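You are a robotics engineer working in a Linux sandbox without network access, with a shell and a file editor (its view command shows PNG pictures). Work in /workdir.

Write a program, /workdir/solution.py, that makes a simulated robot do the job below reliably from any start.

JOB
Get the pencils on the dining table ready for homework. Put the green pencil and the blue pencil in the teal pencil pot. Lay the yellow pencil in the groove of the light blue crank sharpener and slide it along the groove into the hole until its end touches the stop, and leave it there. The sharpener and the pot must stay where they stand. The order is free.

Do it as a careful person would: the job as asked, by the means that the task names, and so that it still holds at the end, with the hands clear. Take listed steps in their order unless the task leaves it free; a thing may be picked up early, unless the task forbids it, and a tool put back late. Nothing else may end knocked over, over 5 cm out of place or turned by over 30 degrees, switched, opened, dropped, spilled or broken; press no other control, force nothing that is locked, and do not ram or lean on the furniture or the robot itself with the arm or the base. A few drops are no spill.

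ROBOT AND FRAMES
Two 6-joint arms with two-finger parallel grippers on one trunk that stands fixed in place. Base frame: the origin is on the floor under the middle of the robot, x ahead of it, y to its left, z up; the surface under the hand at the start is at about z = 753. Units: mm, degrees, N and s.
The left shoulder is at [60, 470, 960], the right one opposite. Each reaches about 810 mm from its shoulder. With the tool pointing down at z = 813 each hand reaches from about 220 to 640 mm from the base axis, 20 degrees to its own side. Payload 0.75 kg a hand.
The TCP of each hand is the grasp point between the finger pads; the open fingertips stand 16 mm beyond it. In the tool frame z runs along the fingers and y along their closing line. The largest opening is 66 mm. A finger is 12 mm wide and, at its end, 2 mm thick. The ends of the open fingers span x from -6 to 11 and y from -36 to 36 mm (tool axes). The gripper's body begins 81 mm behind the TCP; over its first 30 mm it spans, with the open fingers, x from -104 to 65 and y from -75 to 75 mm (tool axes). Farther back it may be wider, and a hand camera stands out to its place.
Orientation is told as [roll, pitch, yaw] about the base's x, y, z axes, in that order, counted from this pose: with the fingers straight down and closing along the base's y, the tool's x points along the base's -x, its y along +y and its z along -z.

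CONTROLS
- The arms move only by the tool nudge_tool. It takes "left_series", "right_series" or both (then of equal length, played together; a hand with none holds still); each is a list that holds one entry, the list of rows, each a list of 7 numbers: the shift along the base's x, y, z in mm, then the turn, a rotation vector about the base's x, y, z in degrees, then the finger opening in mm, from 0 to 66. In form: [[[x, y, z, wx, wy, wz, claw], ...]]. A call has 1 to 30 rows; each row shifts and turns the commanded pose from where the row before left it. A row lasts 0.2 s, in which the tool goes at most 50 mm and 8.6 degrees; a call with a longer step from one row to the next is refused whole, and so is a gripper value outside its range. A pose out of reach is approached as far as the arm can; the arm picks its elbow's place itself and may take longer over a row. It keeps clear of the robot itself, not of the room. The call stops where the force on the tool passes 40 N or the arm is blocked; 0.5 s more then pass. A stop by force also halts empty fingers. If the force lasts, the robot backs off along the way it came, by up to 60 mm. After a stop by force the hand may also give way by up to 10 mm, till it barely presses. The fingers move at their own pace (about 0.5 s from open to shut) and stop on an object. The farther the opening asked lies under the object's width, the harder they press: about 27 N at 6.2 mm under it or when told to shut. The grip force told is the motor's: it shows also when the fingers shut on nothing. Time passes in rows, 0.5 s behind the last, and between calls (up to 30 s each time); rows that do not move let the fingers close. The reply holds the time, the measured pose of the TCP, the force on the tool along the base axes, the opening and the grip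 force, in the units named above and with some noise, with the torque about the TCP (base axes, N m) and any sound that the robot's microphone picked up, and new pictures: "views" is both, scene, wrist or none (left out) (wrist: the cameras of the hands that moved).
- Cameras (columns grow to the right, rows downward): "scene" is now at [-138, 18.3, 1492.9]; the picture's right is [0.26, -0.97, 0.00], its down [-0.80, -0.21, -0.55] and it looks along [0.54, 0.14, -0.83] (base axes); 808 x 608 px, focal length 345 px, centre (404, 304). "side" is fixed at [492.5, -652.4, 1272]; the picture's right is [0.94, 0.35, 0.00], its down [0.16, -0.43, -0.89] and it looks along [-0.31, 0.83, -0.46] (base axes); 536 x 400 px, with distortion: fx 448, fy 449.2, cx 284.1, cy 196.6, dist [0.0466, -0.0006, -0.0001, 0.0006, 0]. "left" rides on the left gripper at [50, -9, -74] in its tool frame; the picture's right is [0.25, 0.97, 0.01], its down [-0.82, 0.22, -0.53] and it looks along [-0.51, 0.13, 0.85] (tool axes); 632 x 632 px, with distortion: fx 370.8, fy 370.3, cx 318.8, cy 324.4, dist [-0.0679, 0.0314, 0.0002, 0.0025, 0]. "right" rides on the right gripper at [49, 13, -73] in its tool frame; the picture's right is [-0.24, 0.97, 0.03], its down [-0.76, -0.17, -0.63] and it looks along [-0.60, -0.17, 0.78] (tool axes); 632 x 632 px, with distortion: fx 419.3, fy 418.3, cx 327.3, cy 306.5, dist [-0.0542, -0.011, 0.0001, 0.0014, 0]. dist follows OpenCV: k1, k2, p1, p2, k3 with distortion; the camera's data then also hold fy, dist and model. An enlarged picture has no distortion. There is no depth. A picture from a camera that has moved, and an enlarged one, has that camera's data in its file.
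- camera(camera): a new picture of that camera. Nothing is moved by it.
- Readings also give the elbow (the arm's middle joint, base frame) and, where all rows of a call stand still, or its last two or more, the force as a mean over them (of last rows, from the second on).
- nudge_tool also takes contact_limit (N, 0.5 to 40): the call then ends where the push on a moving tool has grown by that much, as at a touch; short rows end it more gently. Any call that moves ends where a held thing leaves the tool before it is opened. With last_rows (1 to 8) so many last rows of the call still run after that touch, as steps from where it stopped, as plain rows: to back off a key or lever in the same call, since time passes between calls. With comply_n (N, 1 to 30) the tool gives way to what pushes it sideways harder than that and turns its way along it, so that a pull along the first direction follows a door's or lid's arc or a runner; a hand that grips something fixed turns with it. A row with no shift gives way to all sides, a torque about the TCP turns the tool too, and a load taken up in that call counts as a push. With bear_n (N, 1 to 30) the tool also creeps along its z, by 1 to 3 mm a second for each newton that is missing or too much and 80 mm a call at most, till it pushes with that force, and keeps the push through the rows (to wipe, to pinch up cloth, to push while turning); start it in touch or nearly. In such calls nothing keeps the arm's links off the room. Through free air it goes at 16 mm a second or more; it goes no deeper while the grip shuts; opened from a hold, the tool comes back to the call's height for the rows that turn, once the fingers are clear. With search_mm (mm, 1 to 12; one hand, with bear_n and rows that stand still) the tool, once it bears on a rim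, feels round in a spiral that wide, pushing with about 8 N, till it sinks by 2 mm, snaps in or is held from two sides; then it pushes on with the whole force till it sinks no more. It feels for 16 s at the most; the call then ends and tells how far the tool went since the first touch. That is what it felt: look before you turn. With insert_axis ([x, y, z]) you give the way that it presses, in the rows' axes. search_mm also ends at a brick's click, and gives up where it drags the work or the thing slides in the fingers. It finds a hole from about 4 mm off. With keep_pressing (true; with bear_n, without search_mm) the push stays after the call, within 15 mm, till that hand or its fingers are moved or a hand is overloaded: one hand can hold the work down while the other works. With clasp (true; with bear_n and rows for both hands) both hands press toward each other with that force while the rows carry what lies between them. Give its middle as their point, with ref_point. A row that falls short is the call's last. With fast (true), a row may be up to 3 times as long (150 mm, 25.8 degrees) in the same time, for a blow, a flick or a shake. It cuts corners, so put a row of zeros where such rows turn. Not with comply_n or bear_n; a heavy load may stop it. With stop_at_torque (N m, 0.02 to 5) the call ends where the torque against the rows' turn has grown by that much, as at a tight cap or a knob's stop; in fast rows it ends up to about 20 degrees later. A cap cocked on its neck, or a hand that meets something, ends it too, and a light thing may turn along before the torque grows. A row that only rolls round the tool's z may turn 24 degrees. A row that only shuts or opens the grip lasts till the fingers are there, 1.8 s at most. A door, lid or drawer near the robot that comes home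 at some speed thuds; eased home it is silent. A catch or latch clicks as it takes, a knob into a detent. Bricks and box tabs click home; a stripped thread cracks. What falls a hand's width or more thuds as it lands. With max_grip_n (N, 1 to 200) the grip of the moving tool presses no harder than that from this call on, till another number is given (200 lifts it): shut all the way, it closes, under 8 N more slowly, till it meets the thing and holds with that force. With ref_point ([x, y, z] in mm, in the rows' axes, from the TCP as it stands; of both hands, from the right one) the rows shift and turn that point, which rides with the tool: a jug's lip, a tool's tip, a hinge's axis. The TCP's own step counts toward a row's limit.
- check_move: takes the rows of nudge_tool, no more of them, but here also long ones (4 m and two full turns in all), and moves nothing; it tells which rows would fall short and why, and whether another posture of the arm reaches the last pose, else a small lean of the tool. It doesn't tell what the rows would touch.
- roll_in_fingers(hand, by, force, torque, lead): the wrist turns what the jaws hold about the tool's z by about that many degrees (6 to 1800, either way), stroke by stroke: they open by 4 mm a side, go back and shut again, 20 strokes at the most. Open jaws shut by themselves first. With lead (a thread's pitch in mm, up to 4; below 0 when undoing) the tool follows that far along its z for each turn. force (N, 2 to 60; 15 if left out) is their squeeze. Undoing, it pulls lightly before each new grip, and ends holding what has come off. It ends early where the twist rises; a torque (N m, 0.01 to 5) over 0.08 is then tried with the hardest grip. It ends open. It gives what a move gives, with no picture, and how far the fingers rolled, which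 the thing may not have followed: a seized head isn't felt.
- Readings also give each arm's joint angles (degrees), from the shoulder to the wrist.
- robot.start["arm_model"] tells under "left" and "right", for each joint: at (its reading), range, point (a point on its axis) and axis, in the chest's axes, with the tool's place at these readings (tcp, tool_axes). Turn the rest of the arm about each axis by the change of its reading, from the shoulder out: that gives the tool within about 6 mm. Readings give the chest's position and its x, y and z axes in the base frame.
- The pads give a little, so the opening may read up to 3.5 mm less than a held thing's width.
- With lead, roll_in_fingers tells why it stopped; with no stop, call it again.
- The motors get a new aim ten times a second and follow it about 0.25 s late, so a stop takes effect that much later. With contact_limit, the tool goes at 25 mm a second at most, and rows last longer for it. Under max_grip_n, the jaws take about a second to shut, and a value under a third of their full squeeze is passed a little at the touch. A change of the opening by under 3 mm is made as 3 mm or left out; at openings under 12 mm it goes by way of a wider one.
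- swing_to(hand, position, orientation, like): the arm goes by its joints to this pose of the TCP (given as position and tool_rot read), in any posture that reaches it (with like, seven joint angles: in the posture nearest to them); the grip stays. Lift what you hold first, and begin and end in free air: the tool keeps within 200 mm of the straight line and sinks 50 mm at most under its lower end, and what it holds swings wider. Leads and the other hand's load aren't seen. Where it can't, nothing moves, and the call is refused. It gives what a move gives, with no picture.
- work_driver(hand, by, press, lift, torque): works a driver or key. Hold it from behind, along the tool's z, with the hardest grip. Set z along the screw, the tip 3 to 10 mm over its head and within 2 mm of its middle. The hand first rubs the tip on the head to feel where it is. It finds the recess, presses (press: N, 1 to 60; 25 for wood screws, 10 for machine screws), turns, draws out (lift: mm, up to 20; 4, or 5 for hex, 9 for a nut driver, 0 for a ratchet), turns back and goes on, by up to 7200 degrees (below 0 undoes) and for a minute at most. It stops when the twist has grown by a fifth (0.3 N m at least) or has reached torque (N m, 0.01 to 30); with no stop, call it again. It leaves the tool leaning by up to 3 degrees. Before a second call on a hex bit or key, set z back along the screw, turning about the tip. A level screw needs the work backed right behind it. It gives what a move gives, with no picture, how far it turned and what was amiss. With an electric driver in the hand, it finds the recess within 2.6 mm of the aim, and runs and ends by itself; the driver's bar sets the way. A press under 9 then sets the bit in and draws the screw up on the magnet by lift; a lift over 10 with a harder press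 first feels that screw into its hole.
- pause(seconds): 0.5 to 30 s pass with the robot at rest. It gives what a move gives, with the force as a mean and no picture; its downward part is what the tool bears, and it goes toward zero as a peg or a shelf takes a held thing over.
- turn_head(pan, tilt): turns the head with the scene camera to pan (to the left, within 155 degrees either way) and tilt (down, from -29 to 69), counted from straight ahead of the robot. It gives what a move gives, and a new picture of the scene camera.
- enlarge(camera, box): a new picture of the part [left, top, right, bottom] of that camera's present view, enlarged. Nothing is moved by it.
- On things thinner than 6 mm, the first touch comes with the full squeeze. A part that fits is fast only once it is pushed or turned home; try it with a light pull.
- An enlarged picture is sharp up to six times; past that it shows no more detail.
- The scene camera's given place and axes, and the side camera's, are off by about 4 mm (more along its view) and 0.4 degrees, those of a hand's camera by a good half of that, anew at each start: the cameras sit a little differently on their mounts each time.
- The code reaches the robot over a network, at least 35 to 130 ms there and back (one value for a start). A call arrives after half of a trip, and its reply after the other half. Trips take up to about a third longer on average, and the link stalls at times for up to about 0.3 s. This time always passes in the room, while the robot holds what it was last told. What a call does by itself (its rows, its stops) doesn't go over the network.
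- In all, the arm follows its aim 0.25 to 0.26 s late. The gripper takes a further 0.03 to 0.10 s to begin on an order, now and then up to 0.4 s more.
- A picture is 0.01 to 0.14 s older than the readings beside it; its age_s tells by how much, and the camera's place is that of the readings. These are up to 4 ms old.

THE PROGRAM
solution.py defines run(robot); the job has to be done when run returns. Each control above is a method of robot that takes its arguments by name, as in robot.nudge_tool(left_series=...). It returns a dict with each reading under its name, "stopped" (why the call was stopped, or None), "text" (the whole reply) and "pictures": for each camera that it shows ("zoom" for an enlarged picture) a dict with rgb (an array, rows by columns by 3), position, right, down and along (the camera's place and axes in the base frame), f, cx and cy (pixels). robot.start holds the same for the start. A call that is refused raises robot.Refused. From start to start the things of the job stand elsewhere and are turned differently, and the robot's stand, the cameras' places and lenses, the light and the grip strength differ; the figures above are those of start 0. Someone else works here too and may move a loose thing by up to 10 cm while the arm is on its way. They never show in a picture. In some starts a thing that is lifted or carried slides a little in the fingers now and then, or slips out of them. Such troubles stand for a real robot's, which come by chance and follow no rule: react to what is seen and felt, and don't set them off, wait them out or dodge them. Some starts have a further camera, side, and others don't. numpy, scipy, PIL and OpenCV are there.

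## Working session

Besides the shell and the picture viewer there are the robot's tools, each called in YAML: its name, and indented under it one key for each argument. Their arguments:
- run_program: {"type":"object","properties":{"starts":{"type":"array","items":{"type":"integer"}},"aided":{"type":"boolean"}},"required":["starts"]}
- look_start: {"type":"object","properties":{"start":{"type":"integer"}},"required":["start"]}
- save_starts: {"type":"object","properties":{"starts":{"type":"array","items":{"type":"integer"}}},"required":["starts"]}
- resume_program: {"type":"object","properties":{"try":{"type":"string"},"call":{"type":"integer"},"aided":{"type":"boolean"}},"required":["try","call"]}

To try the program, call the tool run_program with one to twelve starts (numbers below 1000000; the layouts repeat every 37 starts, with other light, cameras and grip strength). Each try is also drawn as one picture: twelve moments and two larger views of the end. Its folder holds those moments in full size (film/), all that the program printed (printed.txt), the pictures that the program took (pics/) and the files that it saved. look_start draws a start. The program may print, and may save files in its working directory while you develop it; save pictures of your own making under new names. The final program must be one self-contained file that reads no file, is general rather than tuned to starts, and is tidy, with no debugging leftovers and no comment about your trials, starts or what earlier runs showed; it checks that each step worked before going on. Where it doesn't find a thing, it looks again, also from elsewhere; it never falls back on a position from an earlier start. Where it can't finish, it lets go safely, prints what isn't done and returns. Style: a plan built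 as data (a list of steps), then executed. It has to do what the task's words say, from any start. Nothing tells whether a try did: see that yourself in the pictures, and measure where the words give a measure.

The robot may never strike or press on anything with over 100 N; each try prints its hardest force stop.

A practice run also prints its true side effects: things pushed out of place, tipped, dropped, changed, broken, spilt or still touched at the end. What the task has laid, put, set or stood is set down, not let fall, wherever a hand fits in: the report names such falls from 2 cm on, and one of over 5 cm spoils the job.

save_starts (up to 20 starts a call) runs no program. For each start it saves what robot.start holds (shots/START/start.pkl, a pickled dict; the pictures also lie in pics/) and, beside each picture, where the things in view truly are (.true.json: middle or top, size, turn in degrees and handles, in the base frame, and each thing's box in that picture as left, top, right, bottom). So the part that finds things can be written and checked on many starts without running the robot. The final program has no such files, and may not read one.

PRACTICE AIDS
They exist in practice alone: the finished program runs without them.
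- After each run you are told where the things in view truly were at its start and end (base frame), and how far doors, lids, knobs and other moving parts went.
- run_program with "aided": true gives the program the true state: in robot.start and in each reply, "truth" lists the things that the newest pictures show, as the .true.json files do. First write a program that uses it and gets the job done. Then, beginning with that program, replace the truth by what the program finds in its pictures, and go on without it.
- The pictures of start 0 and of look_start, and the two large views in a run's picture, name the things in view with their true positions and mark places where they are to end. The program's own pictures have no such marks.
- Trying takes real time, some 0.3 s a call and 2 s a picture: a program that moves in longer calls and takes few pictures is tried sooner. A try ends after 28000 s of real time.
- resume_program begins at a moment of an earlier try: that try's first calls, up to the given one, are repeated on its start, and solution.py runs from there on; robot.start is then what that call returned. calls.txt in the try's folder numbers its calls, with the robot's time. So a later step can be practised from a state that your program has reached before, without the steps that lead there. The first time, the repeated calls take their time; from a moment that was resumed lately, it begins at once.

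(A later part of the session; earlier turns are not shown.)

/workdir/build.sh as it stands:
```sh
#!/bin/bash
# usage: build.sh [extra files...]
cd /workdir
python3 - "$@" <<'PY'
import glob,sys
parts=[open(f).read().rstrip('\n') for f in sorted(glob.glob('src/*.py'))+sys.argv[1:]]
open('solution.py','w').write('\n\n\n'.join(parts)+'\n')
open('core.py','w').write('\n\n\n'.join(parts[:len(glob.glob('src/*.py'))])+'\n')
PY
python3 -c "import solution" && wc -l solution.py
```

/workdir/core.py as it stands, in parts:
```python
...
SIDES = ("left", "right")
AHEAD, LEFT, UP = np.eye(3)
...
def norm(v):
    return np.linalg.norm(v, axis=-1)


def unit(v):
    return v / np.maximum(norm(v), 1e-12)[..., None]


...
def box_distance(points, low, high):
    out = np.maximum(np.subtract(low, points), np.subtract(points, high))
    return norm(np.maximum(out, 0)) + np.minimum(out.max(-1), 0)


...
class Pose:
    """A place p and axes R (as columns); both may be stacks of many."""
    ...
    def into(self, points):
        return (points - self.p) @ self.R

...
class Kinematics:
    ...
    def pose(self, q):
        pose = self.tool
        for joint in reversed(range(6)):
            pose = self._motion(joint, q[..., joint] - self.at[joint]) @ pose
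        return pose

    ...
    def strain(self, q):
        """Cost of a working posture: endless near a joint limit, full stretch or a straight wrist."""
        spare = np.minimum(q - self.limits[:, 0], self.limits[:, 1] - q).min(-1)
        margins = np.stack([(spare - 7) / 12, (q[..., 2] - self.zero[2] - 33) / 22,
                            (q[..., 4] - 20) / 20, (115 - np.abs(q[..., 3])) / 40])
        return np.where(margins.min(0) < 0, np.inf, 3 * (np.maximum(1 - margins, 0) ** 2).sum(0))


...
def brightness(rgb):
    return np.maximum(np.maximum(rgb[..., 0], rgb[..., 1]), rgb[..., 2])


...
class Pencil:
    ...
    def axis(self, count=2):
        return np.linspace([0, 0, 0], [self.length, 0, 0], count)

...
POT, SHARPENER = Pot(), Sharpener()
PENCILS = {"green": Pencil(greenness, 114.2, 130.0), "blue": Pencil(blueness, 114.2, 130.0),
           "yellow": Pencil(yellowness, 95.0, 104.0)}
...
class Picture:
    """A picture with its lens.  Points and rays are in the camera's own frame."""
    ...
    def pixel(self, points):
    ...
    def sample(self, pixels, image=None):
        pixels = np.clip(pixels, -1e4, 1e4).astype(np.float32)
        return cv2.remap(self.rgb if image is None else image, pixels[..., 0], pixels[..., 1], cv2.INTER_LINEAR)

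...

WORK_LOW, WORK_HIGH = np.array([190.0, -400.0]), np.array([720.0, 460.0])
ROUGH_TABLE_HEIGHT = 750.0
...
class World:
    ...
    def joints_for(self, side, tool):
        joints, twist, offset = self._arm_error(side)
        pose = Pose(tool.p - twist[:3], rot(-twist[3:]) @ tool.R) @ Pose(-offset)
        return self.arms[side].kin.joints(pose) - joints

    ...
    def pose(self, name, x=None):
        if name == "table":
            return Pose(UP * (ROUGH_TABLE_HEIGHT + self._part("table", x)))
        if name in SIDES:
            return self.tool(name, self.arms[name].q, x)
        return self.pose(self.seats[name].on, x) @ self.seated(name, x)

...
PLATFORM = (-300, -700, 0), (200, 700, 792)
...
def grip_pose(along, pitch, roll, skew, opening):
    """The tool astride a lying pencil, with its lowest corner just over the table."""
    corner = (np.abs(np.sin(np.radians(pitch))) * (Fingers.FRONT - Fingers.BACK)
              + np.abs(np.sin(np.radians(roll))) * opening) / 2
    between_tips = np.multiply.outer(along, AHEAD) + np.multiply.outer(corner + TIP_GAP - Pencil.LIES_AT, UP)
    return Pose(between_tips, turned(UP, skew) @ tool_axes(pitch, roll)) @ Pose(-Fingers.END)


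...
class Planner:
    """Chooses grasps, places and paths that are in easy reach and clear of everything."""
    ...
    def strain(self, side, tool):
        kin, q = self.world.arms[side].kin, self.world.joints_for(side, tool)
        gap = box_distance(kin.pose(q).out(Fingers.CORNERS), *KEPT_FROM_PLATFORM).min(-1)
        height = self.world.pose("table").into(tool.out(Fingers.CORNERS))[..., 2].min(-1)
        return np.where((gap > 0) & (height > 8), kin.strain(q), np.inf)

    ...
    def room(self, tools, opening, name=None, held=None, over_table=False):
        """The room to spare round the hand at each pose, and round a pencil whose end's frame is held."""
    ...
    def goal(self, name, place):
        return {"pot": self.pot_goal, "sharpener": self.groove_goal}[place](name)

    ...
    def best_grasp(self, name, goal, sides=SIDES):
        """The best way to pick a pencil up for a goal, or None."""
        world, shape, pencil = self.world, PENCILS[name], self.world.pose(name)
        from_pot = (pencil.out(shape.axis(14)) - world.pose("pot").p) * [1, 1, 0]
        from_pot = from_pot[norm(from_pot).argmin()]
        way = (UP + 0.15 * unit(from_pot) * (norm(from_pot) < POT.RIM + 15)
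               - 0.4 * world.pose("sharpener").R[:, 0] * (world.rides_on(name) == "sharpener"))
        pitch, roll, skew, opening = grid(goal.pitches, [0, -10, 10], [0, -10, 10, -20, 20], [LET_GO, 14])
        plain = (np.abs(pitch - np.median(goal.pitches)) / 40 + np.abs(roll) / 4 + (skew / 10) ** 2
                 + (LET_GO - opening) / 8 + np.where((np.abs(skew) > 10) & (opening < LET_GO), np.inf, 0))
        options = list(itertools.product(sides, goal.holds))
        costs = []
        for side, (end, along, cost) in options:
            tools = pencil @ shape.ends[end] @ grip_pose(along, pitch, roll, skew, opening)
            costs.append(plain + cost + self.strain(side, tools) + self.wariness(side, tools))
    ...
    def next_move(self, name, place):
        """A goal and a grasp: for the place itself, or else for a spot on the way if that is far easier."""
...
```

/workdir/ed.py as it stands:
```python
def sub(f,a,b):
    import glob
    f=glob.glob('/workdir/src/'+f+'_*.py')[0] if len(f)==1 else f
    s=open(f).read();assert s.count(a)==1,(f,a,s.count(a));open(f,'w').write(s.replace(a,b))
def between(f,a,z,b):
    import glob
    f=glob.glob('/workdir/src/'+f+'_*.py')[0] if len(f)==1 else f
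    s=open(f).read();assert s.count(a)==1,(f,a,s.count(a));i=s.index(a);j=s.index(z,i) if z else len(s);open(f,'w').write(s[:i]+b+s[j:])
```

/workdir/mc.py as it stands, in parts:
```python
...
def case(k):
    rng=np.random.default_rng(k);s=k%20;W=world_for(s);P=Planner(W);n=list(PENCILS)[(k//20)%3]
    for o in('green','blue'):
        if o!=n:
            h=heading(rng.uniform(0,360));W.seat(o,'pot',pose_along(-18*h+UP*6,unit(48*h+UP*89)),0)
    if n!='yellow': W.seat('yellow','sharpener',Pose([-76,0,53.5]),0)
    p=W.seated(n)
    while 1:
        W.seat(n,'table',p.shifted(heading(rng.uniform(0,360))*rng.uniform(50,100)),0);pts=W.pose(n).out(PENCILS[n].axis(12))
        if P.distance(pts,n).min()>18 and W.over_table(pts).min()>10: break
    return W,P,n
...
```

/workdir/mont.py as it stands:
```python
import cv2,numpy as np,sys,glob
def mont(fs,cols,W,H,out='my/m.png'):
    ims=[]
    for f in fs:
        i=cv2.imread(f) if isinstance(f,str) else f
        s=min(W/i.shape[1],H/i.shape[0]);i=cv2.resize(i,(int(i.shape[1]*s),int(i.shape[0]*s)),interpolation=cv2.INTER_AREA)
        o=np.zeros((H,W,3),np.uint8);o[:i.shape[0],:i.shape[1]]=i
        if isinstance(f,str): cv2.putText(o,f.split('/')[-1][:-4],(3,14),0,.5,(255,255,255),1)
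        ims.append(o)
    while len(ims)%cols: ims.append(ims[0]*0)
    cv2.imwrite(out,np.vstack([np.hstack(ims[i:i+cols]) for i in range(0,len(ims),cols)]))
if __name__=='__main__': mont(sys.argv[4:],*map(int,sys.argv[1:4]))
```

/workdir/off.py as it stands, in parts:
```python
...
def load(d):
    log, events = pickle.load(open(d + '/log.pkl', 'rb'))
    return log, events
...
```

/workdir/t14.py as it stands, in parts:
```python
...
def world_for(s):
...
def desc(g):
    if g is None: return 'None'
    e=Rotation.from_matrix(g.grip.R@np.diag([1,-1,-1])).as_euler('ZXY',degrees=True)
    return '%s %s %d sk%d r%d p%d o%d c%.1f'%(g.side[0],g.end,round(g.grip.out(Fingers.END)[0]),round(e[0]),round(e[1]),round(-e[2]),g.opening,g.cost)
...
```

```bash
cd /workdir && cmp solution.py my/solution_026.py && echo same && cat > t44.py <<'E'
import glob,sys,cv2
from mont import mont
ims=[]
for d in sorted(sum((glob.glob('runs/'+p+'*') for p in sys.argv[1:]),[])):
    fs=sorted(glob.glob(d+'/pics/*_zoom.png'),key=lambda f:int(f.split('/')[-1].split('_')[0]))[-2:]
    for f in fs:
        im=cv2.imread(f);h,w=im.shape[:2];im=im[:,max((w-h)//2,0):(w+h)//2].copy()
        cv2.putText(im,d.split('start')[1],(8,50),0,1.8,(255,255,255),3);ims.append(im)
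mont(ims,6,280,280)
E
python3 t44.py 026 027
```

```text
same
```

View /workdir/my/m.png

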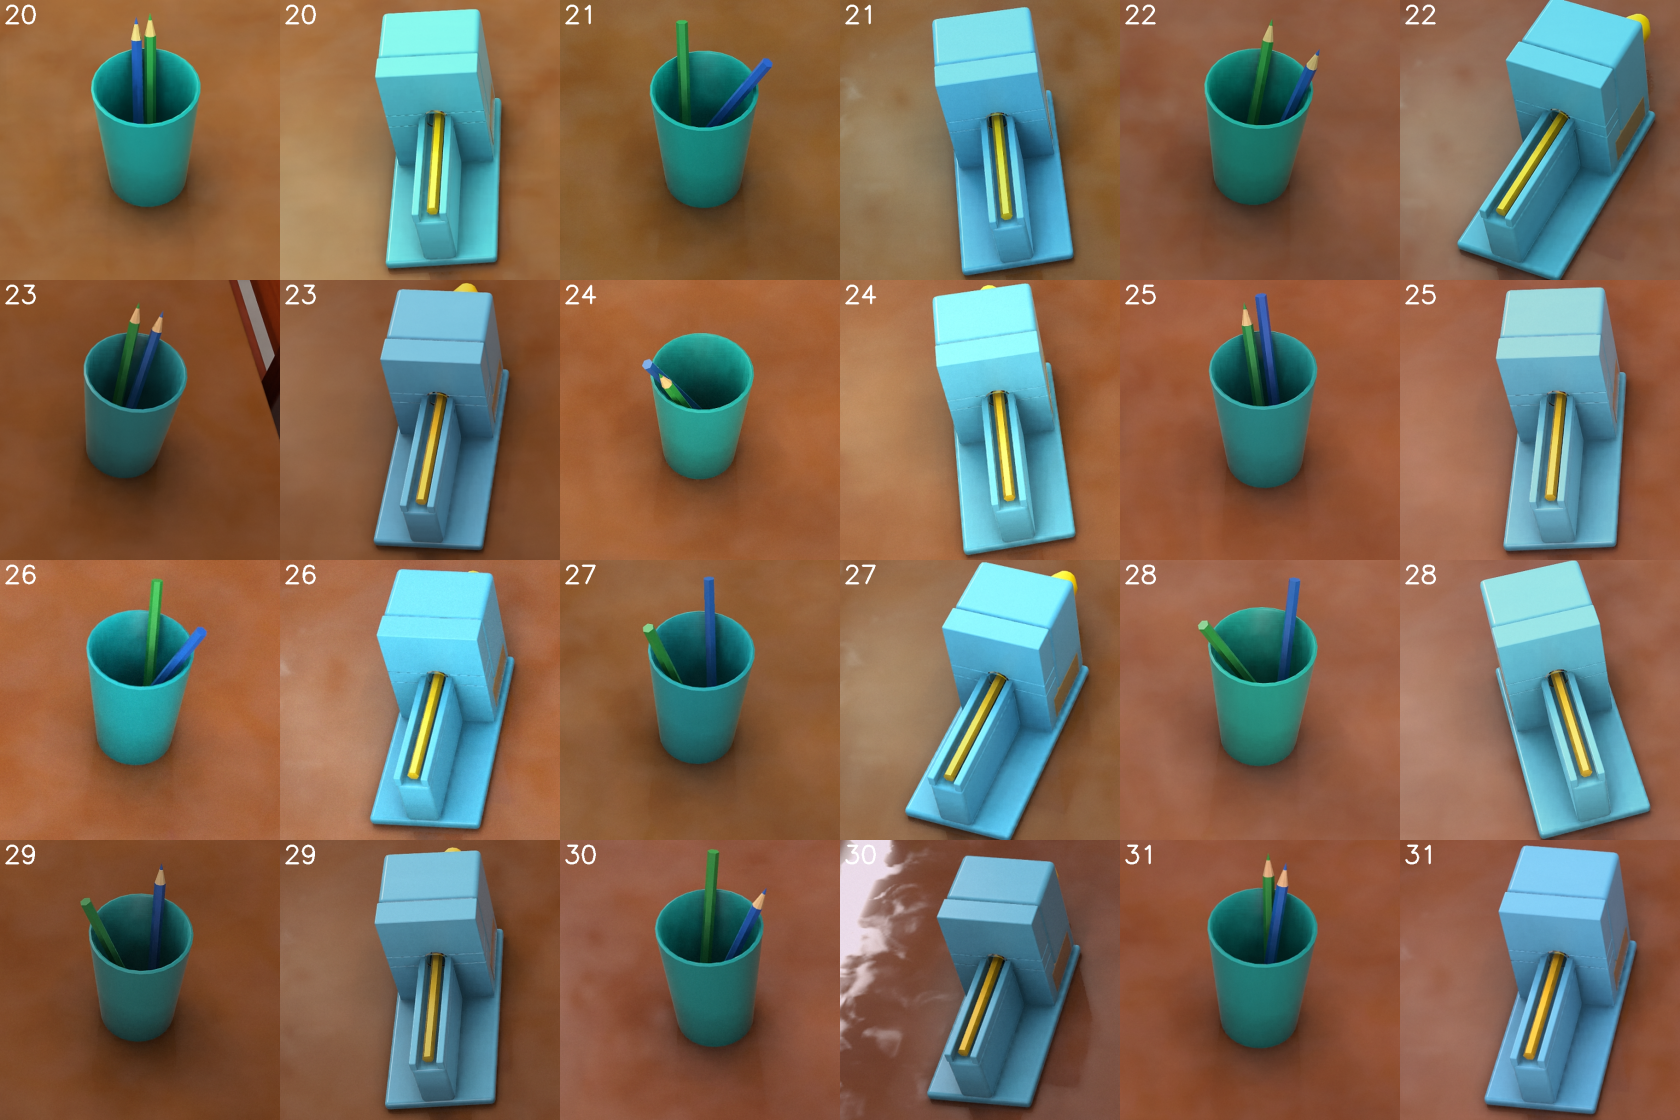

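run_program:
  starts: [32,33,34,35,36]

```text
start 32: the program ran to its end; ended at 292 s after 209 calls; force stops 0; side effects: none; picture: runs/028_start32/film.png
truly, at the start (base frame, mm): coloured pencil middle [375.0, -220.0, 751.0], turned -100.0 degrees; pencil pot middle [393.0, -74.0, 795.0], turned -135.0 degrees; coloured pencil middle [230.0, -80.0, 751.0], turned -49.0 degrees; pencil middle [247.0, 4.0, 751.0], turned -3.0 degrees; sharpener bore top [383.0, 127.0, 797.0], turned -95.0 degrees; crank pencil sharpener middle [404.0, 125.0, 797.0], turned -95.0 degrees; sharpener crank middle [510.0, 115.0, 788.0], turned to -0.0 degrees (shut 0.0, open 360.0)
truly, at the end (base frame, mm): coloured pencil middle [397.0, -57.0, 813.0], turned 113.0 degrees; pencil pot middle [393.0, -74.0, 795.0], turned -135.0 degrees; coloured pencil middle [230.0, -80.0, 751.0], turned -49.0 degrees; pencil middle [247.0, 4.0, 751.0], turned -3.0 degrees; sharpener bore top [383.0, 127.0, 797.0], turned -95.0 degrees
truly, parts that move: sharpener crank turns from 0 (shut) to 360 (open) degrees: -0 at the start, -0 to -0 on the way, -0 at the end
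put the blue pencil in the pot
  the right camera does not show the blue pencil
put the blue pencil in the pot
  the right camera does not show the blue pencil
put the green pencil in the pot
put the green pencil in the pot
put the blue pencil in the pot
  the right camera does not show the blue pencil
put the blue pencil in the pot
  the right camera does not show the blue pencil
put the blue pencil in the pot
  the right camera does not show the blue pencil
put the blue pencil in the pot
  the right camera does not show the blue pencil
put the blue pencil in the pot
  the right camera does not show the blue pencil
put the blue pencil in the pot
  the right camera does not show the blue pencil
lay the yellow pencil in the groove
  no hand can get at the yellow pencil
lay the yellow pencil in the groove
  no hand can get at the yellow pencil
lay the yellow pencil in the groove
  no hand can get at the yellow pencil
lay the yellow pencil in the groove
  no hand can get at the yellow pencil
lay the yellow pencil in the groove
  no hand can get at the yellow pencil
lay the yellow pencil in the groove
  no hand can get at the yellow pencil
lay the yellow pencil in the groove
  no hand can get at the yellow pencil
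lay the yellow pencil in the groove
  no hand can get at the yellow pencil
Not done: put the blue pencil in the pot; lay the yellow pencil in the groove; slide the yellow pencil to the stop

start 33: the program ran to its end; ended at 241 s after 148 calls; force stops 0; side effects: none; picture: runs/028_start33/film.png
truly, at the start (base frame, mm): coloured pencil middle [504.0, -60.0, 763.0], turned 155.0 degrees; pencil pot middle [565.0, 110.0, 807.0], turned -88.0 degrees; coloured pencil middle [463.0, 68.0, 763.0], turned 88.0 degrees; pencil middle [443.0, 212.0, 763.0], turned -51.0 degrees; sharpener bore top [503.0, 306.0, 809.0], turned -74.0 degrees; crank pencil sharpener middle [524.0, 311.0, 809.0], turned -74.0 degrees
truly, at the end (base frame, mm): coloured pencil middle [577.0, 100.0, 825.0], turned -54.0 degrees; pencil pot middle [565.0, 110.0, 807.0], turned -88.0 degrees; coloured pencil middle [576.0, 119.0, 824.0], turned 2.0 degrees; pencil middle [503.0, 303.0, 813.0], turned 15.0 degrees; sharpener bore top [504.0, 306.0, 809.0], turned -74.0 degrees; crank pencil sharpener middle [525.0, 312.0, 809.0], turned -74.0 degrees
truly, parts that move: sharpener crank turns from 0 (shut) to 360 (open) degrees: -0 at the start, -0 to -0 on the way, -0 at the end
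put the green pencil in the pot
put the blue pencil in the pot
lay the yellow pencil in the groove
slide the yellow pencil to the stop
All done.

start 34: the program ran to its end; ended at 275 s after 171 calls; force stops 0; side effects: none; picture: runs/028_start34/film.png
truly, at the start (base frame, mm): coloured pencil middle [358.0, -3.0, 744.0], turned -90.0 degrees; pencil pot middle [470.0, -33.0, 788.0], turned -114.0 degrees; coloured pencil middle [306.0, -130.0, 744.0], turned -38.0 degrees; pencil middle [408.0, 37.0, 744.0], turned -101.0 degrees; sharpener bore top [451.0, 186.0, 791.0], turned -90.0 degrees; crank pencil sharpener middle [473.0, 186.0, 791.0], turned -90.0 degrees
truly, at the end (base frame, mm): coloured pencil middle [481.0, -31.0, 805.0], turned 164.0 degrees; pencil pot middle [469.0, -34.0, 788.0], turned -113.0 degrees; coloured pencil middle [479.0, -44.0, 804.0], turned 174.0 degrees; pencil middle [450.0, 185.0, 794.0], turned 0.0 degrees; sharpener bore top [452.0, 186.0, 791.0], turned -90.0 degrees
truly, parts that move: sharpener crank turns from 0 (shut) to 360 (open) degrees: -0 at the start, -0 to -0 on the way, -0 at the end
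put the green pencil in the pot
  the green pencil is not where it was
put the blue pencil in the pot
lay the yellow pencil in the groove
slide the yellow pencil to the stop
put the green pencil in the pot
All done.

start 35: the program ran to its end; ended at 262 s after 167 calls; force stops 0; side effects: none; picture: runs/028_start35/film.png
truly, at the start (base frame, mm): coloured pencil middle [328.0, -37.0, 747.0], turned 71.0 degrees; pencil pot middle [433.0, 11.0, 791.0], turned -92.0 degrees; coloured pencil middle [277.0, 122.0, 747.0], turned -60.0 degrees; pencil middle [350.0, 111.0, 747.0], turned 106.0 degrees; sharpener bore top [377.0, 224.0, 793.0], turned -96.0 degrees; crank pencil sharpener middle [399.0, 222.0, 793.0], turned -96.0 degrees; sharpener crank middle [504.0, 210.0, 784.0], turned to -0.0 degrees (shut 0.0, open 360.0)
truly, at the end (base frame, mm): coloured pencil middle [450.0, 7.0, 809.0], turned -167.0 degrees; pencil pot middle [433.0, 11.0, 791.0], turned -92.0 degrees; coloured pencil middle [429.0, 24.0, 807.0], turned 72.0 degrees; pencil middle [376.0, 223.0, 797.0], turned -6.0 degrees; sharpener bore top [378.0, 224.0, 793.0], turned -96.0 degrees; crank pencil sharpener middle [399.0, 222.0, 793.0], turned -96.0 degrees; sharpener crank middle [504.0, 210.0, 784.0], turned to 0.0 degrees (shut 0.0, open 360.0)
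truly, parts that move: sharpener crank turns from 0 (shut) to 360 (open) degrees: -0 at the start, -0 to -0 on the way, 0 at the end
put the blue pencil in the pot
  the blue pencil is not where it was
put the green pencil in the pot
put the blue pencil in the pot
lay the yellow pencil in the groove
slide the yellow pencil to the stop
All done.

start 36: the program ran to its end; ended at 354 s after 199 calls; force stops 0; side effects: none; picture: runs/028_start36/film.png
truly, at the start (base frame, mm): coloured pencil middle [406.0, -175.0, 748.0], turned -131.0 degrees; pencil pot middle [467.0, -42.0, 792.0], turned -87.0 degrees; coloured pencil middle [308.0, 105.0, 748.0], turned -98.0 degrees; pencil middle [387.0, 21.0, 748.0], turned -132.0 degrees; sharpener bore top [445.0, 171.0, 794.0], turned -113.0 degrees; crank pencil sharpener middle [465.0, 162.0, 794.0], turned -113.0 degrees; sharpener crank middle [562.0, 121.0, 785.0], turned to -0.0 degrees (shut 0.0, open 360.0)
truly, at the end (base frame, mm): coloured pencil middle [481.0, -37.0, 809.0], turned -20.0 degrees; pencil pot middle [467.0, -42.0, 792.0], turned -87.0 degrees; coloured pencil middle [467.0, -58.0, 810.0], turned -90.0 degrees; pencil middle [444.0, 170.0, 798.0], turned -23.0 degrees; sharpener bore top [446.0, 170.0, 794.0], turned -113.0 degrees
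truly, parts that move: sharpener crank turns from 0 (shut) to 360 (open) degrees: -0 at the start, -0 to -0 on the way, 0 at the end
put the blue pencil in the pot
put the green pencil in the pot
  the green pencil is not where it was
lay the yellow pencil in the groove
slide the yellow pencil to the stop
put the green pencil in the pot
put the green pencil in the pot
All done.
```

```bash
cd /workdir && ls runs/028_start32/pics | head -30 | tr '\n' ' '; python3 - <<'E'
import glob,cv2
from mont import mont
fs=sorted(glob.glob('runs/028_start32/pics/*.png'),key=lambda f:int(f.split('/')[-1].split('_')[0]))
z=[f for f in fs if 'zoom' in f];r=[f for f in fs if 'right' in f];s=[f for f in fs if 'side' in f]
pick=[z[0],z[4],r[1],r[2],r[3]]+(s[:1] or [r[4]]);print(pick)
mont([cv2.imread(f) for f in pick],3,540,480)
E
```

```text
000_left.json 000_left.png 000_right.json 000_right.png 000_scene.json 000_scene.png 000_side.json 000_side.png 003_scene.json 003_scene.png 004_zoom.json 004_zoom.png 005_zoom.json 005_zoom.png 006_zoom.json 006_zoom.png 007_zoom.json 007_zoom.png 008_zoom.json 008_zoom.png 009_zoom.json 009_zoom.png 012_right.json 012_right.png 013_right.json 013_right.png 018_zoom.json 018_zoom.png 019_zoom.json 019_zoom.png ['runs/028_start32/pics/004_zoom.png', 'runs/028_start32/pics/008_zoom.png', 'runs/028_start32/pics/012_right.png', 'runs/028_start32/pics/013_right.png', 'runs/028_start32/pics/026_right.png', 'runs/028_start32/pics/000_side.png']
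```

View /workdir/my/m.png

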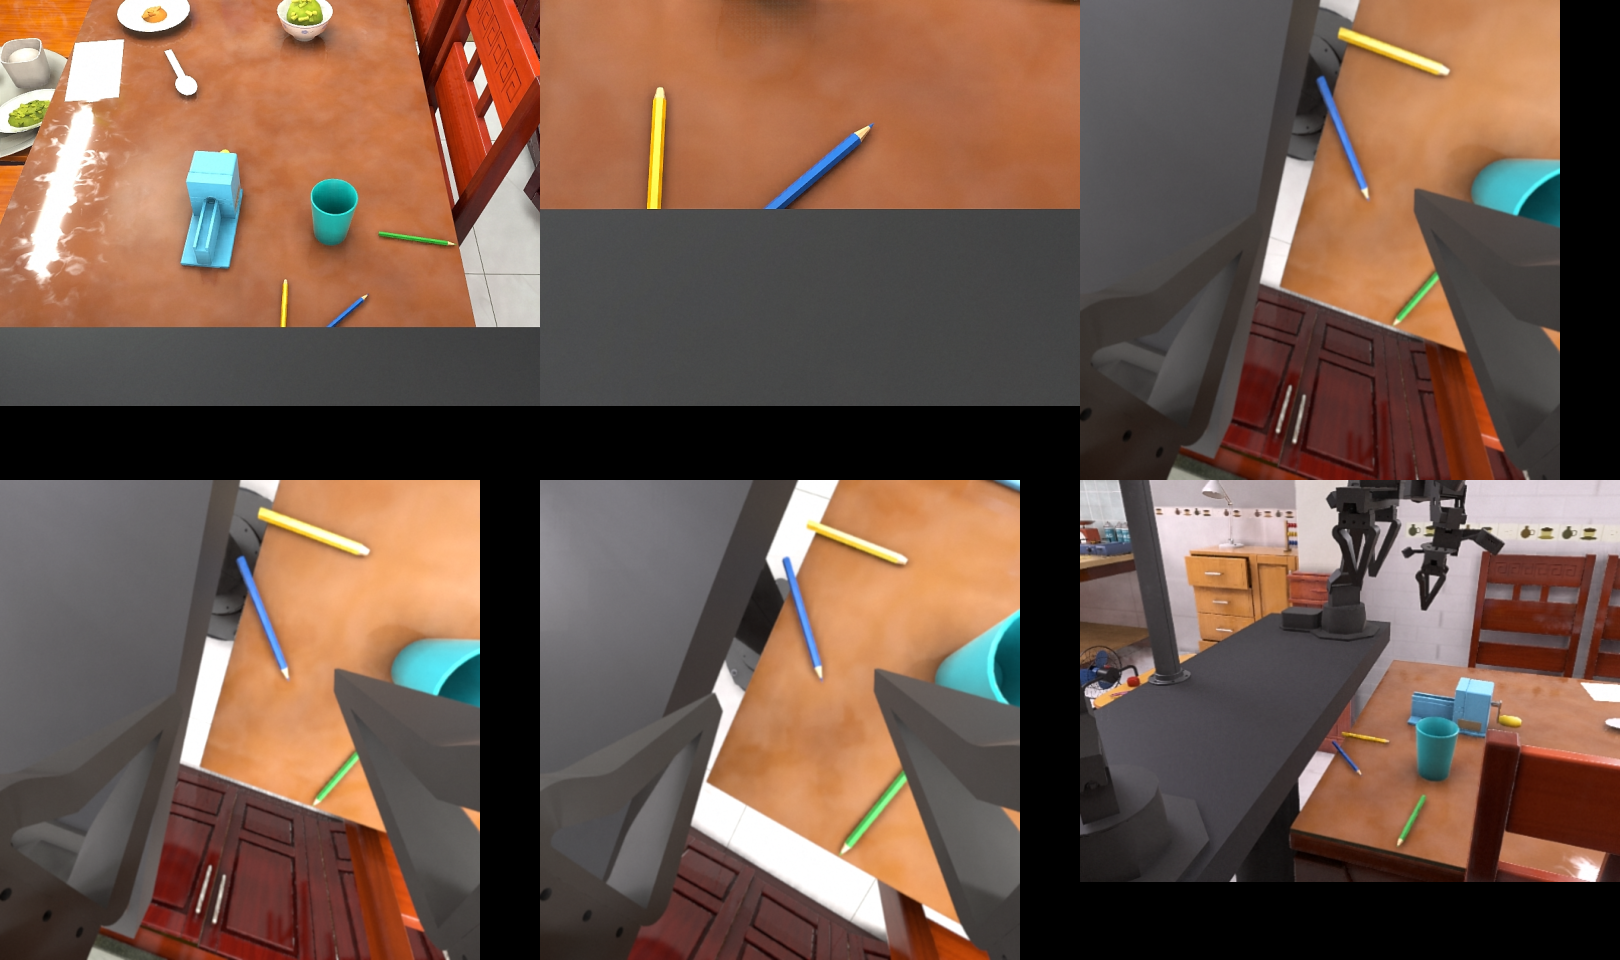

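save_starts:
  starts: [32,69,106,143,20,21,22,23,24,25,26,27,28,29,30,31,33,34,35,36]

```text
shots/32: start.pkl, pics/000_scene.true.json, pics/000_right.true.json, pics/000_left.true.json, pics/000_side.true.json
shots/69: start.pkl, pics/000_scene.true.json, pics/000_right.true.json, pics/000_left.true.json, pics/000_side.true.json
shots/106: start.pkl, pics/000_scene.true.json, pics/000_right.true.json, pics/000_left.true.json, pics/000_side.true.json
shots/143: start.pkl, pics/000_scene.true.json, pics/000_right.true.json, pics/000_left.true.json, pics/000_side.true.json
shots/20: start.pkl, pics/000_scene.true.json, pics/000_right.true.json, pics/000_left.true.json, pics/000_side.true.json
shots/21: start.pkl, pics/000_scene.true.json, pics/000_right.true.json, pics/000_left.true.json, pics/000_side.true.json
shots/22: start.pkl, pics/000_scene.true.json, pics/000_right.true.json, pics/000_left.true.json, pics/000_side.true.json
shots/23: start.pkl, pics/000_scene.true.json, pics/000_right.true.json, pics/000_left.true.json, pics/000_side.true.json
shots/24: start.pkl, pics/000_scene.true.json, pics/000_right.true.json, pics/000_left.true.json, pics/000_side.true.json
shots/25: start.pkl, pics/000_scene.true.json, pics/000_right.true.json, pics/000_left.true.json, pics/000_side.true.json
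shots/26: start.pkl, pics/000_scene.true.json, pics/000_right.true.json, pics/000_left.true.json, pics/000_side.true.json
shots/27: start.pkl, pics/000_scene.true.json, pics/000_right.true.json, pics/000_left.true.json, pics/000_side.true.json
shots/28: start.pkl, pics/000_scene.true.json, pics/000_right.true.json, pics/000_left.true.json, pics/000_side.true.json
shots/29: start.pkl, pics/000_scene.true.json, pics/000_right.true.json, pics/000_left.true.json, pics/000_side.true.json
shots/30: start.pkl, pics/000_scene.true.json, pics/000_right.true.json, pics/000_left.true.json, pics/000_side.true.json
shots/31: start.pkl, pics/000_scene.true.json, pics/000_right.true.json, pics/000_left.true.json, pics/000_side.true.json
shots/33: start.pkl, pics/000_scene.true.json, pics/000_right.true.json, pics/000_left.true.json, pics/000_side.true.json
shots/34: start.pkl, pics/000_scene.true.json, pics/000_right.true.json, pics/000_left.true.json, pics/000_side.true.json
shots/35: start.pkl, pics/000_scene.true.json, pics/000_right.true.json, pics/000_left.true.json, pics/000_side.true.json
shots/36: start.pkl, pics/000_scene.true.json, pics/000_right.true.json, pics/000_left.true.json, pics/000_side.true.json
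```

```bash
cd /workdir && cat t14.py | head -50; python3 - <<'E'
import json,glob
for s in (32,69,106,143):
    T={}
    for f in glob.glob(f'shots/{s}/pics/*.true.json'):
        for t in json.load(open(f))['things']:
            if 'centre' in t and 'crank' != t['name'][-5:]: T[tuple(t['centre'])]=(t['name'][:8],t['yaw'])
    print(s,T)
E
```

```text
from off import *
import json
def world_for(s):
    st=pickle.load(open(f'shots/{s}/start.pkl','rb'));A=fake_arms([(0,0,st)]);W=World(A);th={}
    for c in st['pictures']:
        for t in json.load(open(f'shots/{s}/pics/000_{c}.true.json'))['things']: th[(t['name'],tuple(t.get('centre',t.get('top'))))]=t
    cols=['green','blue']
    for t in th.values():
        if t['name']=='pencil pot': W.x[0]=t['foot_top_z'][0]-750;W.seat('pot','table',Pose(np.r_[t['centre'][:2],0]),0)
        if t['name'].startswith('crank'): W.seat('sharpener','table',Pose(np.r_[t['centre'][:2],0],rot(UP*(t['yaw']+90))),0)
        if t['name'].endswith('pencil'):
            n='yellow' if t['name']=='pencil' else cols.pop();W.seat(n,'table',Pose(np.r_[t['centre'][:2],3.3],rot(UP*t['yaw']))@Pose(-PENCILS[n].MIDDLE),0)
    s=W.pose('sharpener').p;W.corner=Pose([s[0]-190,s[1]-410,0])
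    return W
def desc(g):
    if g is None: return 'None'
    e=Rotation.from_matrix(g.grip.R@np.diag([1,-1,-1])).as_euler('ZXY',degrees=True)
    return '%s %s %d sk%d r%d p%d o%d c%.1f'%(g.side[0],g.end,round(g.grip.out(Fingers.END)[0]),round(e[0]),round(e[1]),round(-e[2]),g.opening,g.cost)
if __name__=='__main__':
  for s in range(20):
    W=world_for(s);P=Planner(W);o=[]
    for n in PENCILS:
        if n not in W.seats: continue
        t=time.time();goal=P.groove_goal(n) if n=='yellow' else P.pot_goal(n);g=P.best_grasp(n,goal);d=desc(g)
        if g is None or g.cost>5: d+=' -> '+desc(P.best_grasp(n,P.table_goal(n,goal)))
        else: d='%.1f'%g.cost
        o.append('%s: %s'%(n[0],d))
    print(s,' | '.join(o))
32 {(375.0, -220.0, 751.0): ('coloured', -100.0), (393.0, -74.0, 795.0): ('pencil p', -135.0), (230.0, -80.0, 751.0): ('coloured', -49.0), (247.0, 4.0, 751.0): ('pencil', -3.0), (404.0, 125.0, 797.0): ('crank pe', -95.0)}
69 {(375.0, -219.0, 751.0): ('coloured', -100.0), (393.0, -74.0, 795.0): ('pencil p', -135.0), (230.0, -80.0, 751.0): ('coloured', -49.0), (247.0, 4.0, 751.0): ('pencil', -3.0), (404.0, 125.0, 797.0): ('crank pe', -95.0)}
106 {(375.0, -219.0, 751.0): ('coloured', -100.0), (393.0, -74.0, 795.0): ('pencil p', -135.0), (230.0, -80.0, 751.0): ('coloured', -49.0), (247.0, 4.0, 751.0): ('pencil', -3.0), (404.0, 125.0, 797.0): ('crank pe', -95.0)}
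143 {(375.0, -219.0, 751.0): ('coloured', -100.0), (393.0, -74.0, 795.0): ('pencil p', -135.0), (230.0, -80.0, 751.0): ('coloured', -49.0), (247.0, 4.0, 751.0): ('pencil', -3.0), (404.0, 125.0, 797.0): ('crank pe', -95.0)}
```

```bash
cd /workdir && cat > t45.py <<'E'
from t14 import *
st=pickle.load(open('shots/32/start.pkl','rb'));ims=[]
for c in('side','scene'):
    p=Picture(st['pictures'][c]);im=cv2.resize(np.ascontiguousarray(st['pictures'][c]['rgb'][...,::-1]),None,fx=2,fy=2)
    for (x,z),col in(((200,792),(0,0,255)),((205,827),(0,255,0)),((200,762),(255,0,0)),((207,747),(255,0,255))):
        for y in range(-300,700,20):
            q=p.pixel(p.given.into(np.array([x,y,z],float)));cv2.circle(im,tuple(int(v*2) for v in q),2,col,-1)
    ims.append(im)
mont(ims,2,850,640)
W=world_for(32);P=Planner(W);W.corner=Pose([207,-285,0])
for n in PENCILS:
    print(n,W.pose(n).p)
    try: goal,g=P.next_move(n,'sharpener' if n=='yellow' else 'pot');print(goal.on,desc(g))
    except Trouble as t: print(t)
n='yellow'
for side in SIDES:
  for end,along in(('tail',48),('tail',65),('tail',80),('tail',90),('point',14),('point',30),('point',48)):
    o=[]
    for pitch in(-35,-20,0,18,35):
        t=W.pose(n)@PENCILS[n].ends[end]@grip_pose(along,pitch,0.,0.,20);q=W.joints_for(side,t)
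        o.append('p%d %.1f/%.1f r%.0f'%(pitch,W.arms[side].kin.strain(q),P.strain(side,t),P.room(t,20,n)))
    print(side,end,along,' | '.join(o))
E
python3 t45.py
```

```text
green [187.36 -30.94 750.3 ]
pot r point 23 sk-20 r0 p12 o20 c4.6
blue [ 386.29 -155.99  750.3 ]
table r point 48 sk0 r0 p0 o20 c3.0
yellow [195.07   6.72 750.3 ]
no hand can get at the yellow pencil
left tail 48 p-35 2.6/2.6 r10 | p-20 0.0/0.0 r27 | p0 0.0/0.0 r12 | p18 0.0/inf r-5 | p35 0.0/inf r-36
left tail 65 p-35 4.8/4.8 r-1 | p-20 0.1/0.1 r14 | p0 0.0/0.0 r27 | p18 0.0/inf r5 | p35 0.0/inf r-36
left tail 80 p-35 inf/inf r-10 | p-20 0.6/0.6 r5 | p0 0.0/0.0 r27 | p18 0.0/inf r5 | p35 0.0/inf r-36
left tail 90 p-35 inf/inf r-9 | p-20 1.1/1.1 r1 | p0 0.0/0.0 r19 | p18 0.0/inf r5 | p35 0.0/inf r-36
left point 14 p-35 0.0/inf r-22 | p-20 0.0/inf r2 | p0 0.0/0.0 r-3 | p18 1.0/1.0 r-2 | p35 inf/inf r-9
left point 30 p-35 0.0/inf r-22 | p-20 0.0/inf r2 | p0 0.0/inf r-0 | p18 0.3/0.3 r-2 | p35 inf/inf r-9
left point 48 p-35 0.0/inf r-22 | p-20 0.0/inf r1 | p0 0.0/inf r9 | p18 0.0/0.0 r-3 | p35 4.5/4.5 r-2
right tail 48 p-35 2.0/2.0 r10 | p-20 0.0/0.0 r27 | p0 0.0/0.0 r12 | p18 0.0/inf r-5 | p35 0.0/inf r-36
right tail 65 p-35 3.5/3.5 r-1 | p-20 0.1/0.1 r14 | p0 0.0/0.0 r27 | p18 0.0/inf r5 | p35 0.0/inf r-36
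right tail 80 p-35 inf/inf r-10 | p-20 0.4/0.4 r5 | p0 0.0/0.0 r27 | p18 0.0/inf r5 | p35 0.0/inf r-36
right tail 90 p-35 inf/inf r-9 | p-20 0.8/0.8 r1 | p0 0.0/0.0 r19 | p18 0.0/inf r5 | p35 0.0/inf r-36
right point 14 p-35 0.0/inf r-22 | p-20 0.0/inf r2 | p0 0.0/0.0 r-3 | p18 0.8/0.8 r-2 | p35 inf/inf r-9
right point 30 p-35 0.0/inf r-22 | p-20 0.0/inf r2 | p0 0.0/inf r-0 | p18 0.3/0.3 r-2 | p35 inf/inf r-9
right point 48 p-35 0.0/inf r-22 | p-20 0.0/inf r1 | p0 0.0/inf r9 | p18 0.0/0.0 r-3 | p35 3.4/3.4 r-2
```

View /workdir/my/m.png

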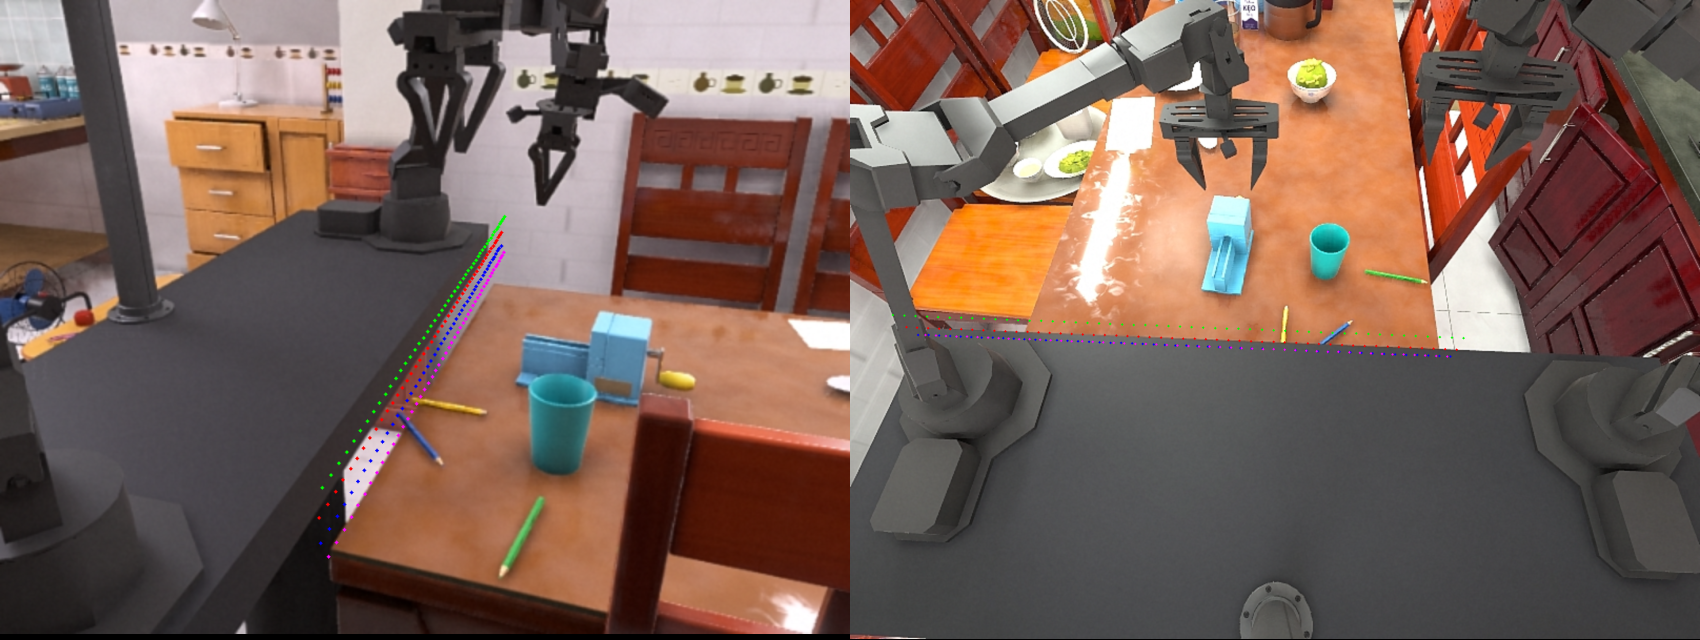

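```bash
cd /workdir && cat > t46.py <<'E'
from t14 import *
ims=[]
for s in (32,69,106,23,24,35):
    st=pickle.load(open(f'shots/{s}/start.pkl','rb'))
    # the scene camera's plane through the top edge
    p=Picture(st['pictures']['scene']);xs=np.arange(150,230,.5);ys=np.arange(-200,200,5.)
    def prof(p,pts): return np.median(brightness(p.sample(p.pixel(p.given.into(pts)))),0)
    out=[]
    for z in(810,830,850):
        pts=np.stack(np.broadcast_arrays(xs[None],ys[:,None],z),-1);g=np.gradient(prof(p,pts));out.append(xs[g.argmax()])
    print(s,'scene x at z 810,830,850',out,'side' in st['pictures'])
    if 'side' not in st['pictures']: continue
    p=Picture(st['pictures']['side']);zs=np.arange(760,880,.5);ys=np.arange(-250,150,5.)
    pts=np.stack(np.broadcast_arrays(np.polyval(np.polyfit([810,830,850],out,1),zs)[None],ys[:,None],zs[None]),-1);g=np.gradient(prof(p,pts))
    i=g.argmax();top=pts[0,i];print('   top edge',top[[0,2]])
    pts=np.stack(np.broadcast_arrays(top[0],ys[:,None],zs[None]),-1);g=np.gradient(prof(p,pts));print('   bottom z',zs[g.argmin()])
E
python3 t46.py; grep -n "PLATFORM" src/*; cat dev/probe_clear.py | head -40
```

```text
32 scene x at z 810,830,850 [np.float64(192.0), np.float64(182.0), np.float64(172.0)] True
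   top edge [180.25 833.5 ]
   bottom z 767.0
69 scene x at z 810,830,850 [np.float64(187.0), np.float64(176.5), np.float64(167.0)] True
   top edge [174.08 835.5 ]
   bottom z 761.0
106 scene x at z 810,830,850 [np.float64(177.0), np.float64(168.0), np.float64(156.5)] True
   top edge [177.16 810.5 ]
   bottom z 873.0
23 scene x at z 810,830,850 [np.float64(185.5), np.float64(176.0), np.float64(166.5)] True
   top edge [174.57 833.  ]
   bottom z 765.5
24 scene x at z 810,830,850 [np.float64(187.0), np.float64(178.0), np.float64(168.0)] True
   top edge [176.  833.5]
   bottom z 769.0
35 scene x at z 810,830,850 [np.float64(197.5), np.float64(187.0), np.float64(174.0)] True
   top edge [194.98 815.  ]
   bottom z 842.5
src/f_planner.py:3:PLATFORM = (-300, -700, 0), (200, 700, 792)
src/f_planner.py:4:KEPT_FROM_PLATFORM = (-300, -700, 0), (205, 700, 827)  # the robot won't take a hand in here
src/f_planner.py:53:        gap = box_distance(kin.pose(q).out(Fingers.CORNERS), *KEPT_FROM_PLATFORM).min(-1)
src/f_planner.py:65:        found = [box_distance(points, *PLATFORM),
import pickle, time
def run(robot):
    out = []
    arms = {s: Arm(robot, s) for s in SIDES}
    for s in SIDES: arms[s].swing_to(Worker.PARKED * Worker.MIRROR[s])
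    arm = arms["right"]; t = time.time()
    for yaw, y in ((20, -50), (0, -50), (0, -200), (-45, -50), (-90, -50), (-135, -50), (180, -50), (135, -50), (90, -50)):
      for pitch in (-15, 0, 12, 24, 35):
        R = rot(UP * yaw) @ tool_axes(float(pitch))
        poses = [arm.aim, arm.kin.pose((arm.q + arm.kin.joints(Pose([380, y, 900], R))) / 2), Pose([380, y, 900], R), Pose([380, y, 775], R)] + [Pose([x, y, 775], R) for x in np.arange(345, 215, -5.0)]
        rows = [np.r_[b.p - a.p, rotvec(b.R @ a.R.T), 20].round(3).tolist() for a, b in zip(poses, poses[1:])]
        r = robot.check_move(right_series=[rows])
        out.append((yaw, pitch, [(p.p, p.R) for p in poses], {k: v for k, v in r.items() if k != "pictures"}))
    r = robot.check_move(right_series=[[[0, 0, 5, 0, 0, 0, 20]]]); r.pop("truth"); print(r)
    pickle.dump(out, open("clear.pkl", "wb"))
```

```bash
cd /workdir && sed -i 's/s=k%20;/s=k%37;/; s/(k\/\/20)%3/(k\/\/37)%3/' mc.py && cat > t47.py <<'E'
import os;os.environ['OMP_NUM_THREADS']=os.environ['OPENBLAS_NUM_THREADS']='1'
from t14 import *
from multiprocessing import Pool
def one(s):
    W=world_for(s);P=Planner(W);o=[]
    for n in PENCILS:
        if n not in W.seats: o.append(n[0]+' unseen');continue
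        try: goal,g=P.next_move(n,'sharpener' if n=='yellow' else 'pot');o.append(n[0]+' '+goal.on[0]+' '+desc(g))
        except Trouble: o.append(n[0]+' NONE')
    return '%d '%s+' | '.join(o)
if __name__=='__main__': print('\n'.join(Pool(2).map(one,range(37),1)))
E
python3 t47.py > my/plan_old.txt; python3 - <<'E'
from ed import *
sub('f','PLATFORM = (-300, -700, 0), (200, 700, 792)','PLATFORM = (-300, -700, 0), (176, 700, 834)')
sub('e','np.array([190.0, -400.0])','np.array([160.0, -400.0])')
sub('f','''        from_pot = (pencil.out(shape.axis(14)) - world.pose("pot").p) * [1, 1, 0]
        from_pot = from_pot[norm(from_pot).argmin()]
        way = (UP + 0.15 * unit(from_pot) * (norm(from_pot) < POT.RIM + 15)
''','''        points = pencil.out(shape.axis(14))
        from_pot = min((points - world.pose("pot").p) * [1, 1, 0], key=norm)
        way = (UP + 0.15 * unit(from_pot) * (norm(from_pot) < POT.RIM + 15)
               + 0.25 * AHEAD * (box_distance(points, *PLATFORM).min() < 25)
''')
E
./build.sh; python3 t47.py > my/plan_new.txt; diff my/plan_old.txt my/plan_new.txt | grep '^[<>]'; grep -c NONE my/plan_new.txt; grep "NONE\|unseen" my/plan_new.txt
```

```text
1779 solution.py
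< 2 g p l point 23 sk0 r0 p12 o20 c0.1 | b p r point 23 sk0 r0 p0 o20 c0.9 | y s l tail 12 sk0 r0 p5 o20 c3.2
< 3 g p r point 23 sk0 r0 p12 o20 c0.1 | b p r tail 12 sk0 r0 p0 o20 c1.5 | y s l tail 12 sk0 r0 p-5 o20 c3.4
> 2 g p l point 23 sk0 r0 p12 o20 c0.1 | b p r point 23 sk0 r0 p0 o20 c0.9 | y s l tail 12 sk0 r0 p-5 o20 c3.4
> 3 g p r point 23 sk-10 r0 p0 o20 c2.0 | b p r tail 12 sk0 r0 p0 o20 c1.5 | y s l tail 12 sk0 r0 p-5 o20 c3.4
< 12 g p l tail 22 sk0 r-10 p0 o20 c5.3 | b p r point 23 sk0 r0 p12 o20 c0.2 | y s l tail 8 sk0 r-10 p15 o14 c8.3
< 13 g p r point 23 sk0 r0 p0 o20 c1.3 | b p r tail 12 sk10 r0 p24 o20 c2.2 | y s l tail 12 sk10 r0 p5 o20 c4.3
< 14 g p r tail 12 sk0 r0 p0 o20 c1.4 | b p r tail 12 sk0 r0 p12 o20 c1.3 | y s l tail 12 sk0 r0 p5 o20 c3.1
> 12 g t l tail 30 sk0 r0 p0 o20 c5.4 | b p r point 23 sk0 r0 p12 o20 c0.2 | y s l tail 12 sk0 r-10 p25 o20 c7.3
> 13 g p r point 23 sk0 r0 p0 o20 c1.5 | b p r tail 12 sk10 r0 p24 o20 c2.2 | y s l tail 12 sk10 r0 p5 o20 c4.3
> 14 g p r tail 22 sk0 r0 p0 o20 c1.9 | b p r tail 12 sk0 r0 p12 o20 c1.3 | y s l tail 12 sk0 r0 p5 o20 c3.1
< 23 g p r point 23 sk0 r0 p0 o20 c0.9 | b p r point 23 sk10 r0 p34 o20 c2.0 | y s l tail 12 sk0 r0 p5 o20 c3.1
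< 24 g p r tail 22 sk0 r10 p0 o20 c4.3 | b p r point 23 sk0 r10 p0 o20 c4.3 | y s l tail 12 sk0 r0 p5 o20 c3.1
> 23 g p r tail 12 sk-10 r0 p12 o20 c2.2 | b p r point 23 sk10 r0 p34 o20 c2.0 | y s l tail 12 sk0 r0 p5 o20 c3.1
> 24 g p r tail 22 sk0 r10 p0 o20 c4.3 | b p r point 23 sk0 r10 p0 o20 c4.3 | y s l tail 12 sk0 r0 p-15 o20 c3.6
< 27 g p r tail 12 sk0 r0 p0 o20 c1.6 | b p r point 23 sk0 r0 p12 o20 c0.3 | y s l tail 12 sk0 r0 p-15 o20 c3.8
< 28 g p r tail 12 sk0 r0 p0 o20 c1.6 | b p r tail 12 sk0 r0 p12 o20 c1.1 | y t l point 30 sk0 r0 p0 o20 c5.6
> 27 g p r tail 12 sk0 r0 p0 o20 c1.9 | b p r point 23 sk0 r0 p12 o20 c0.3 | y s l tail 12 sk0 r0 p-15 o20 c3.8
> 28 g p r tail 12 sk0 r0 p0 o20 c3.4 | b p r tail 12 sk0 r0 p12 o20 c1.1 | y t l point 30 sk0 r0 p0 o20 c5.6
< 32 g p r point 23 sk-20 r0 p12 o20 c4.6 | b t r point 48 sk0 r0 p0 o20 c3.0 | y NONE
> 32 g p r point 23 sk0 r0 p12 o20 c0.3 | b t r point 48 sk0 r0 p0 o20 c3.0 | y t l point 48 sk10 r0 p18 o20 c8.6
1
20 g p r point 23 sk0 r0 p12 o20 c0.2 | b NONE | y s l tail 12 sk0 r0 p-5 o20 c3.4
```

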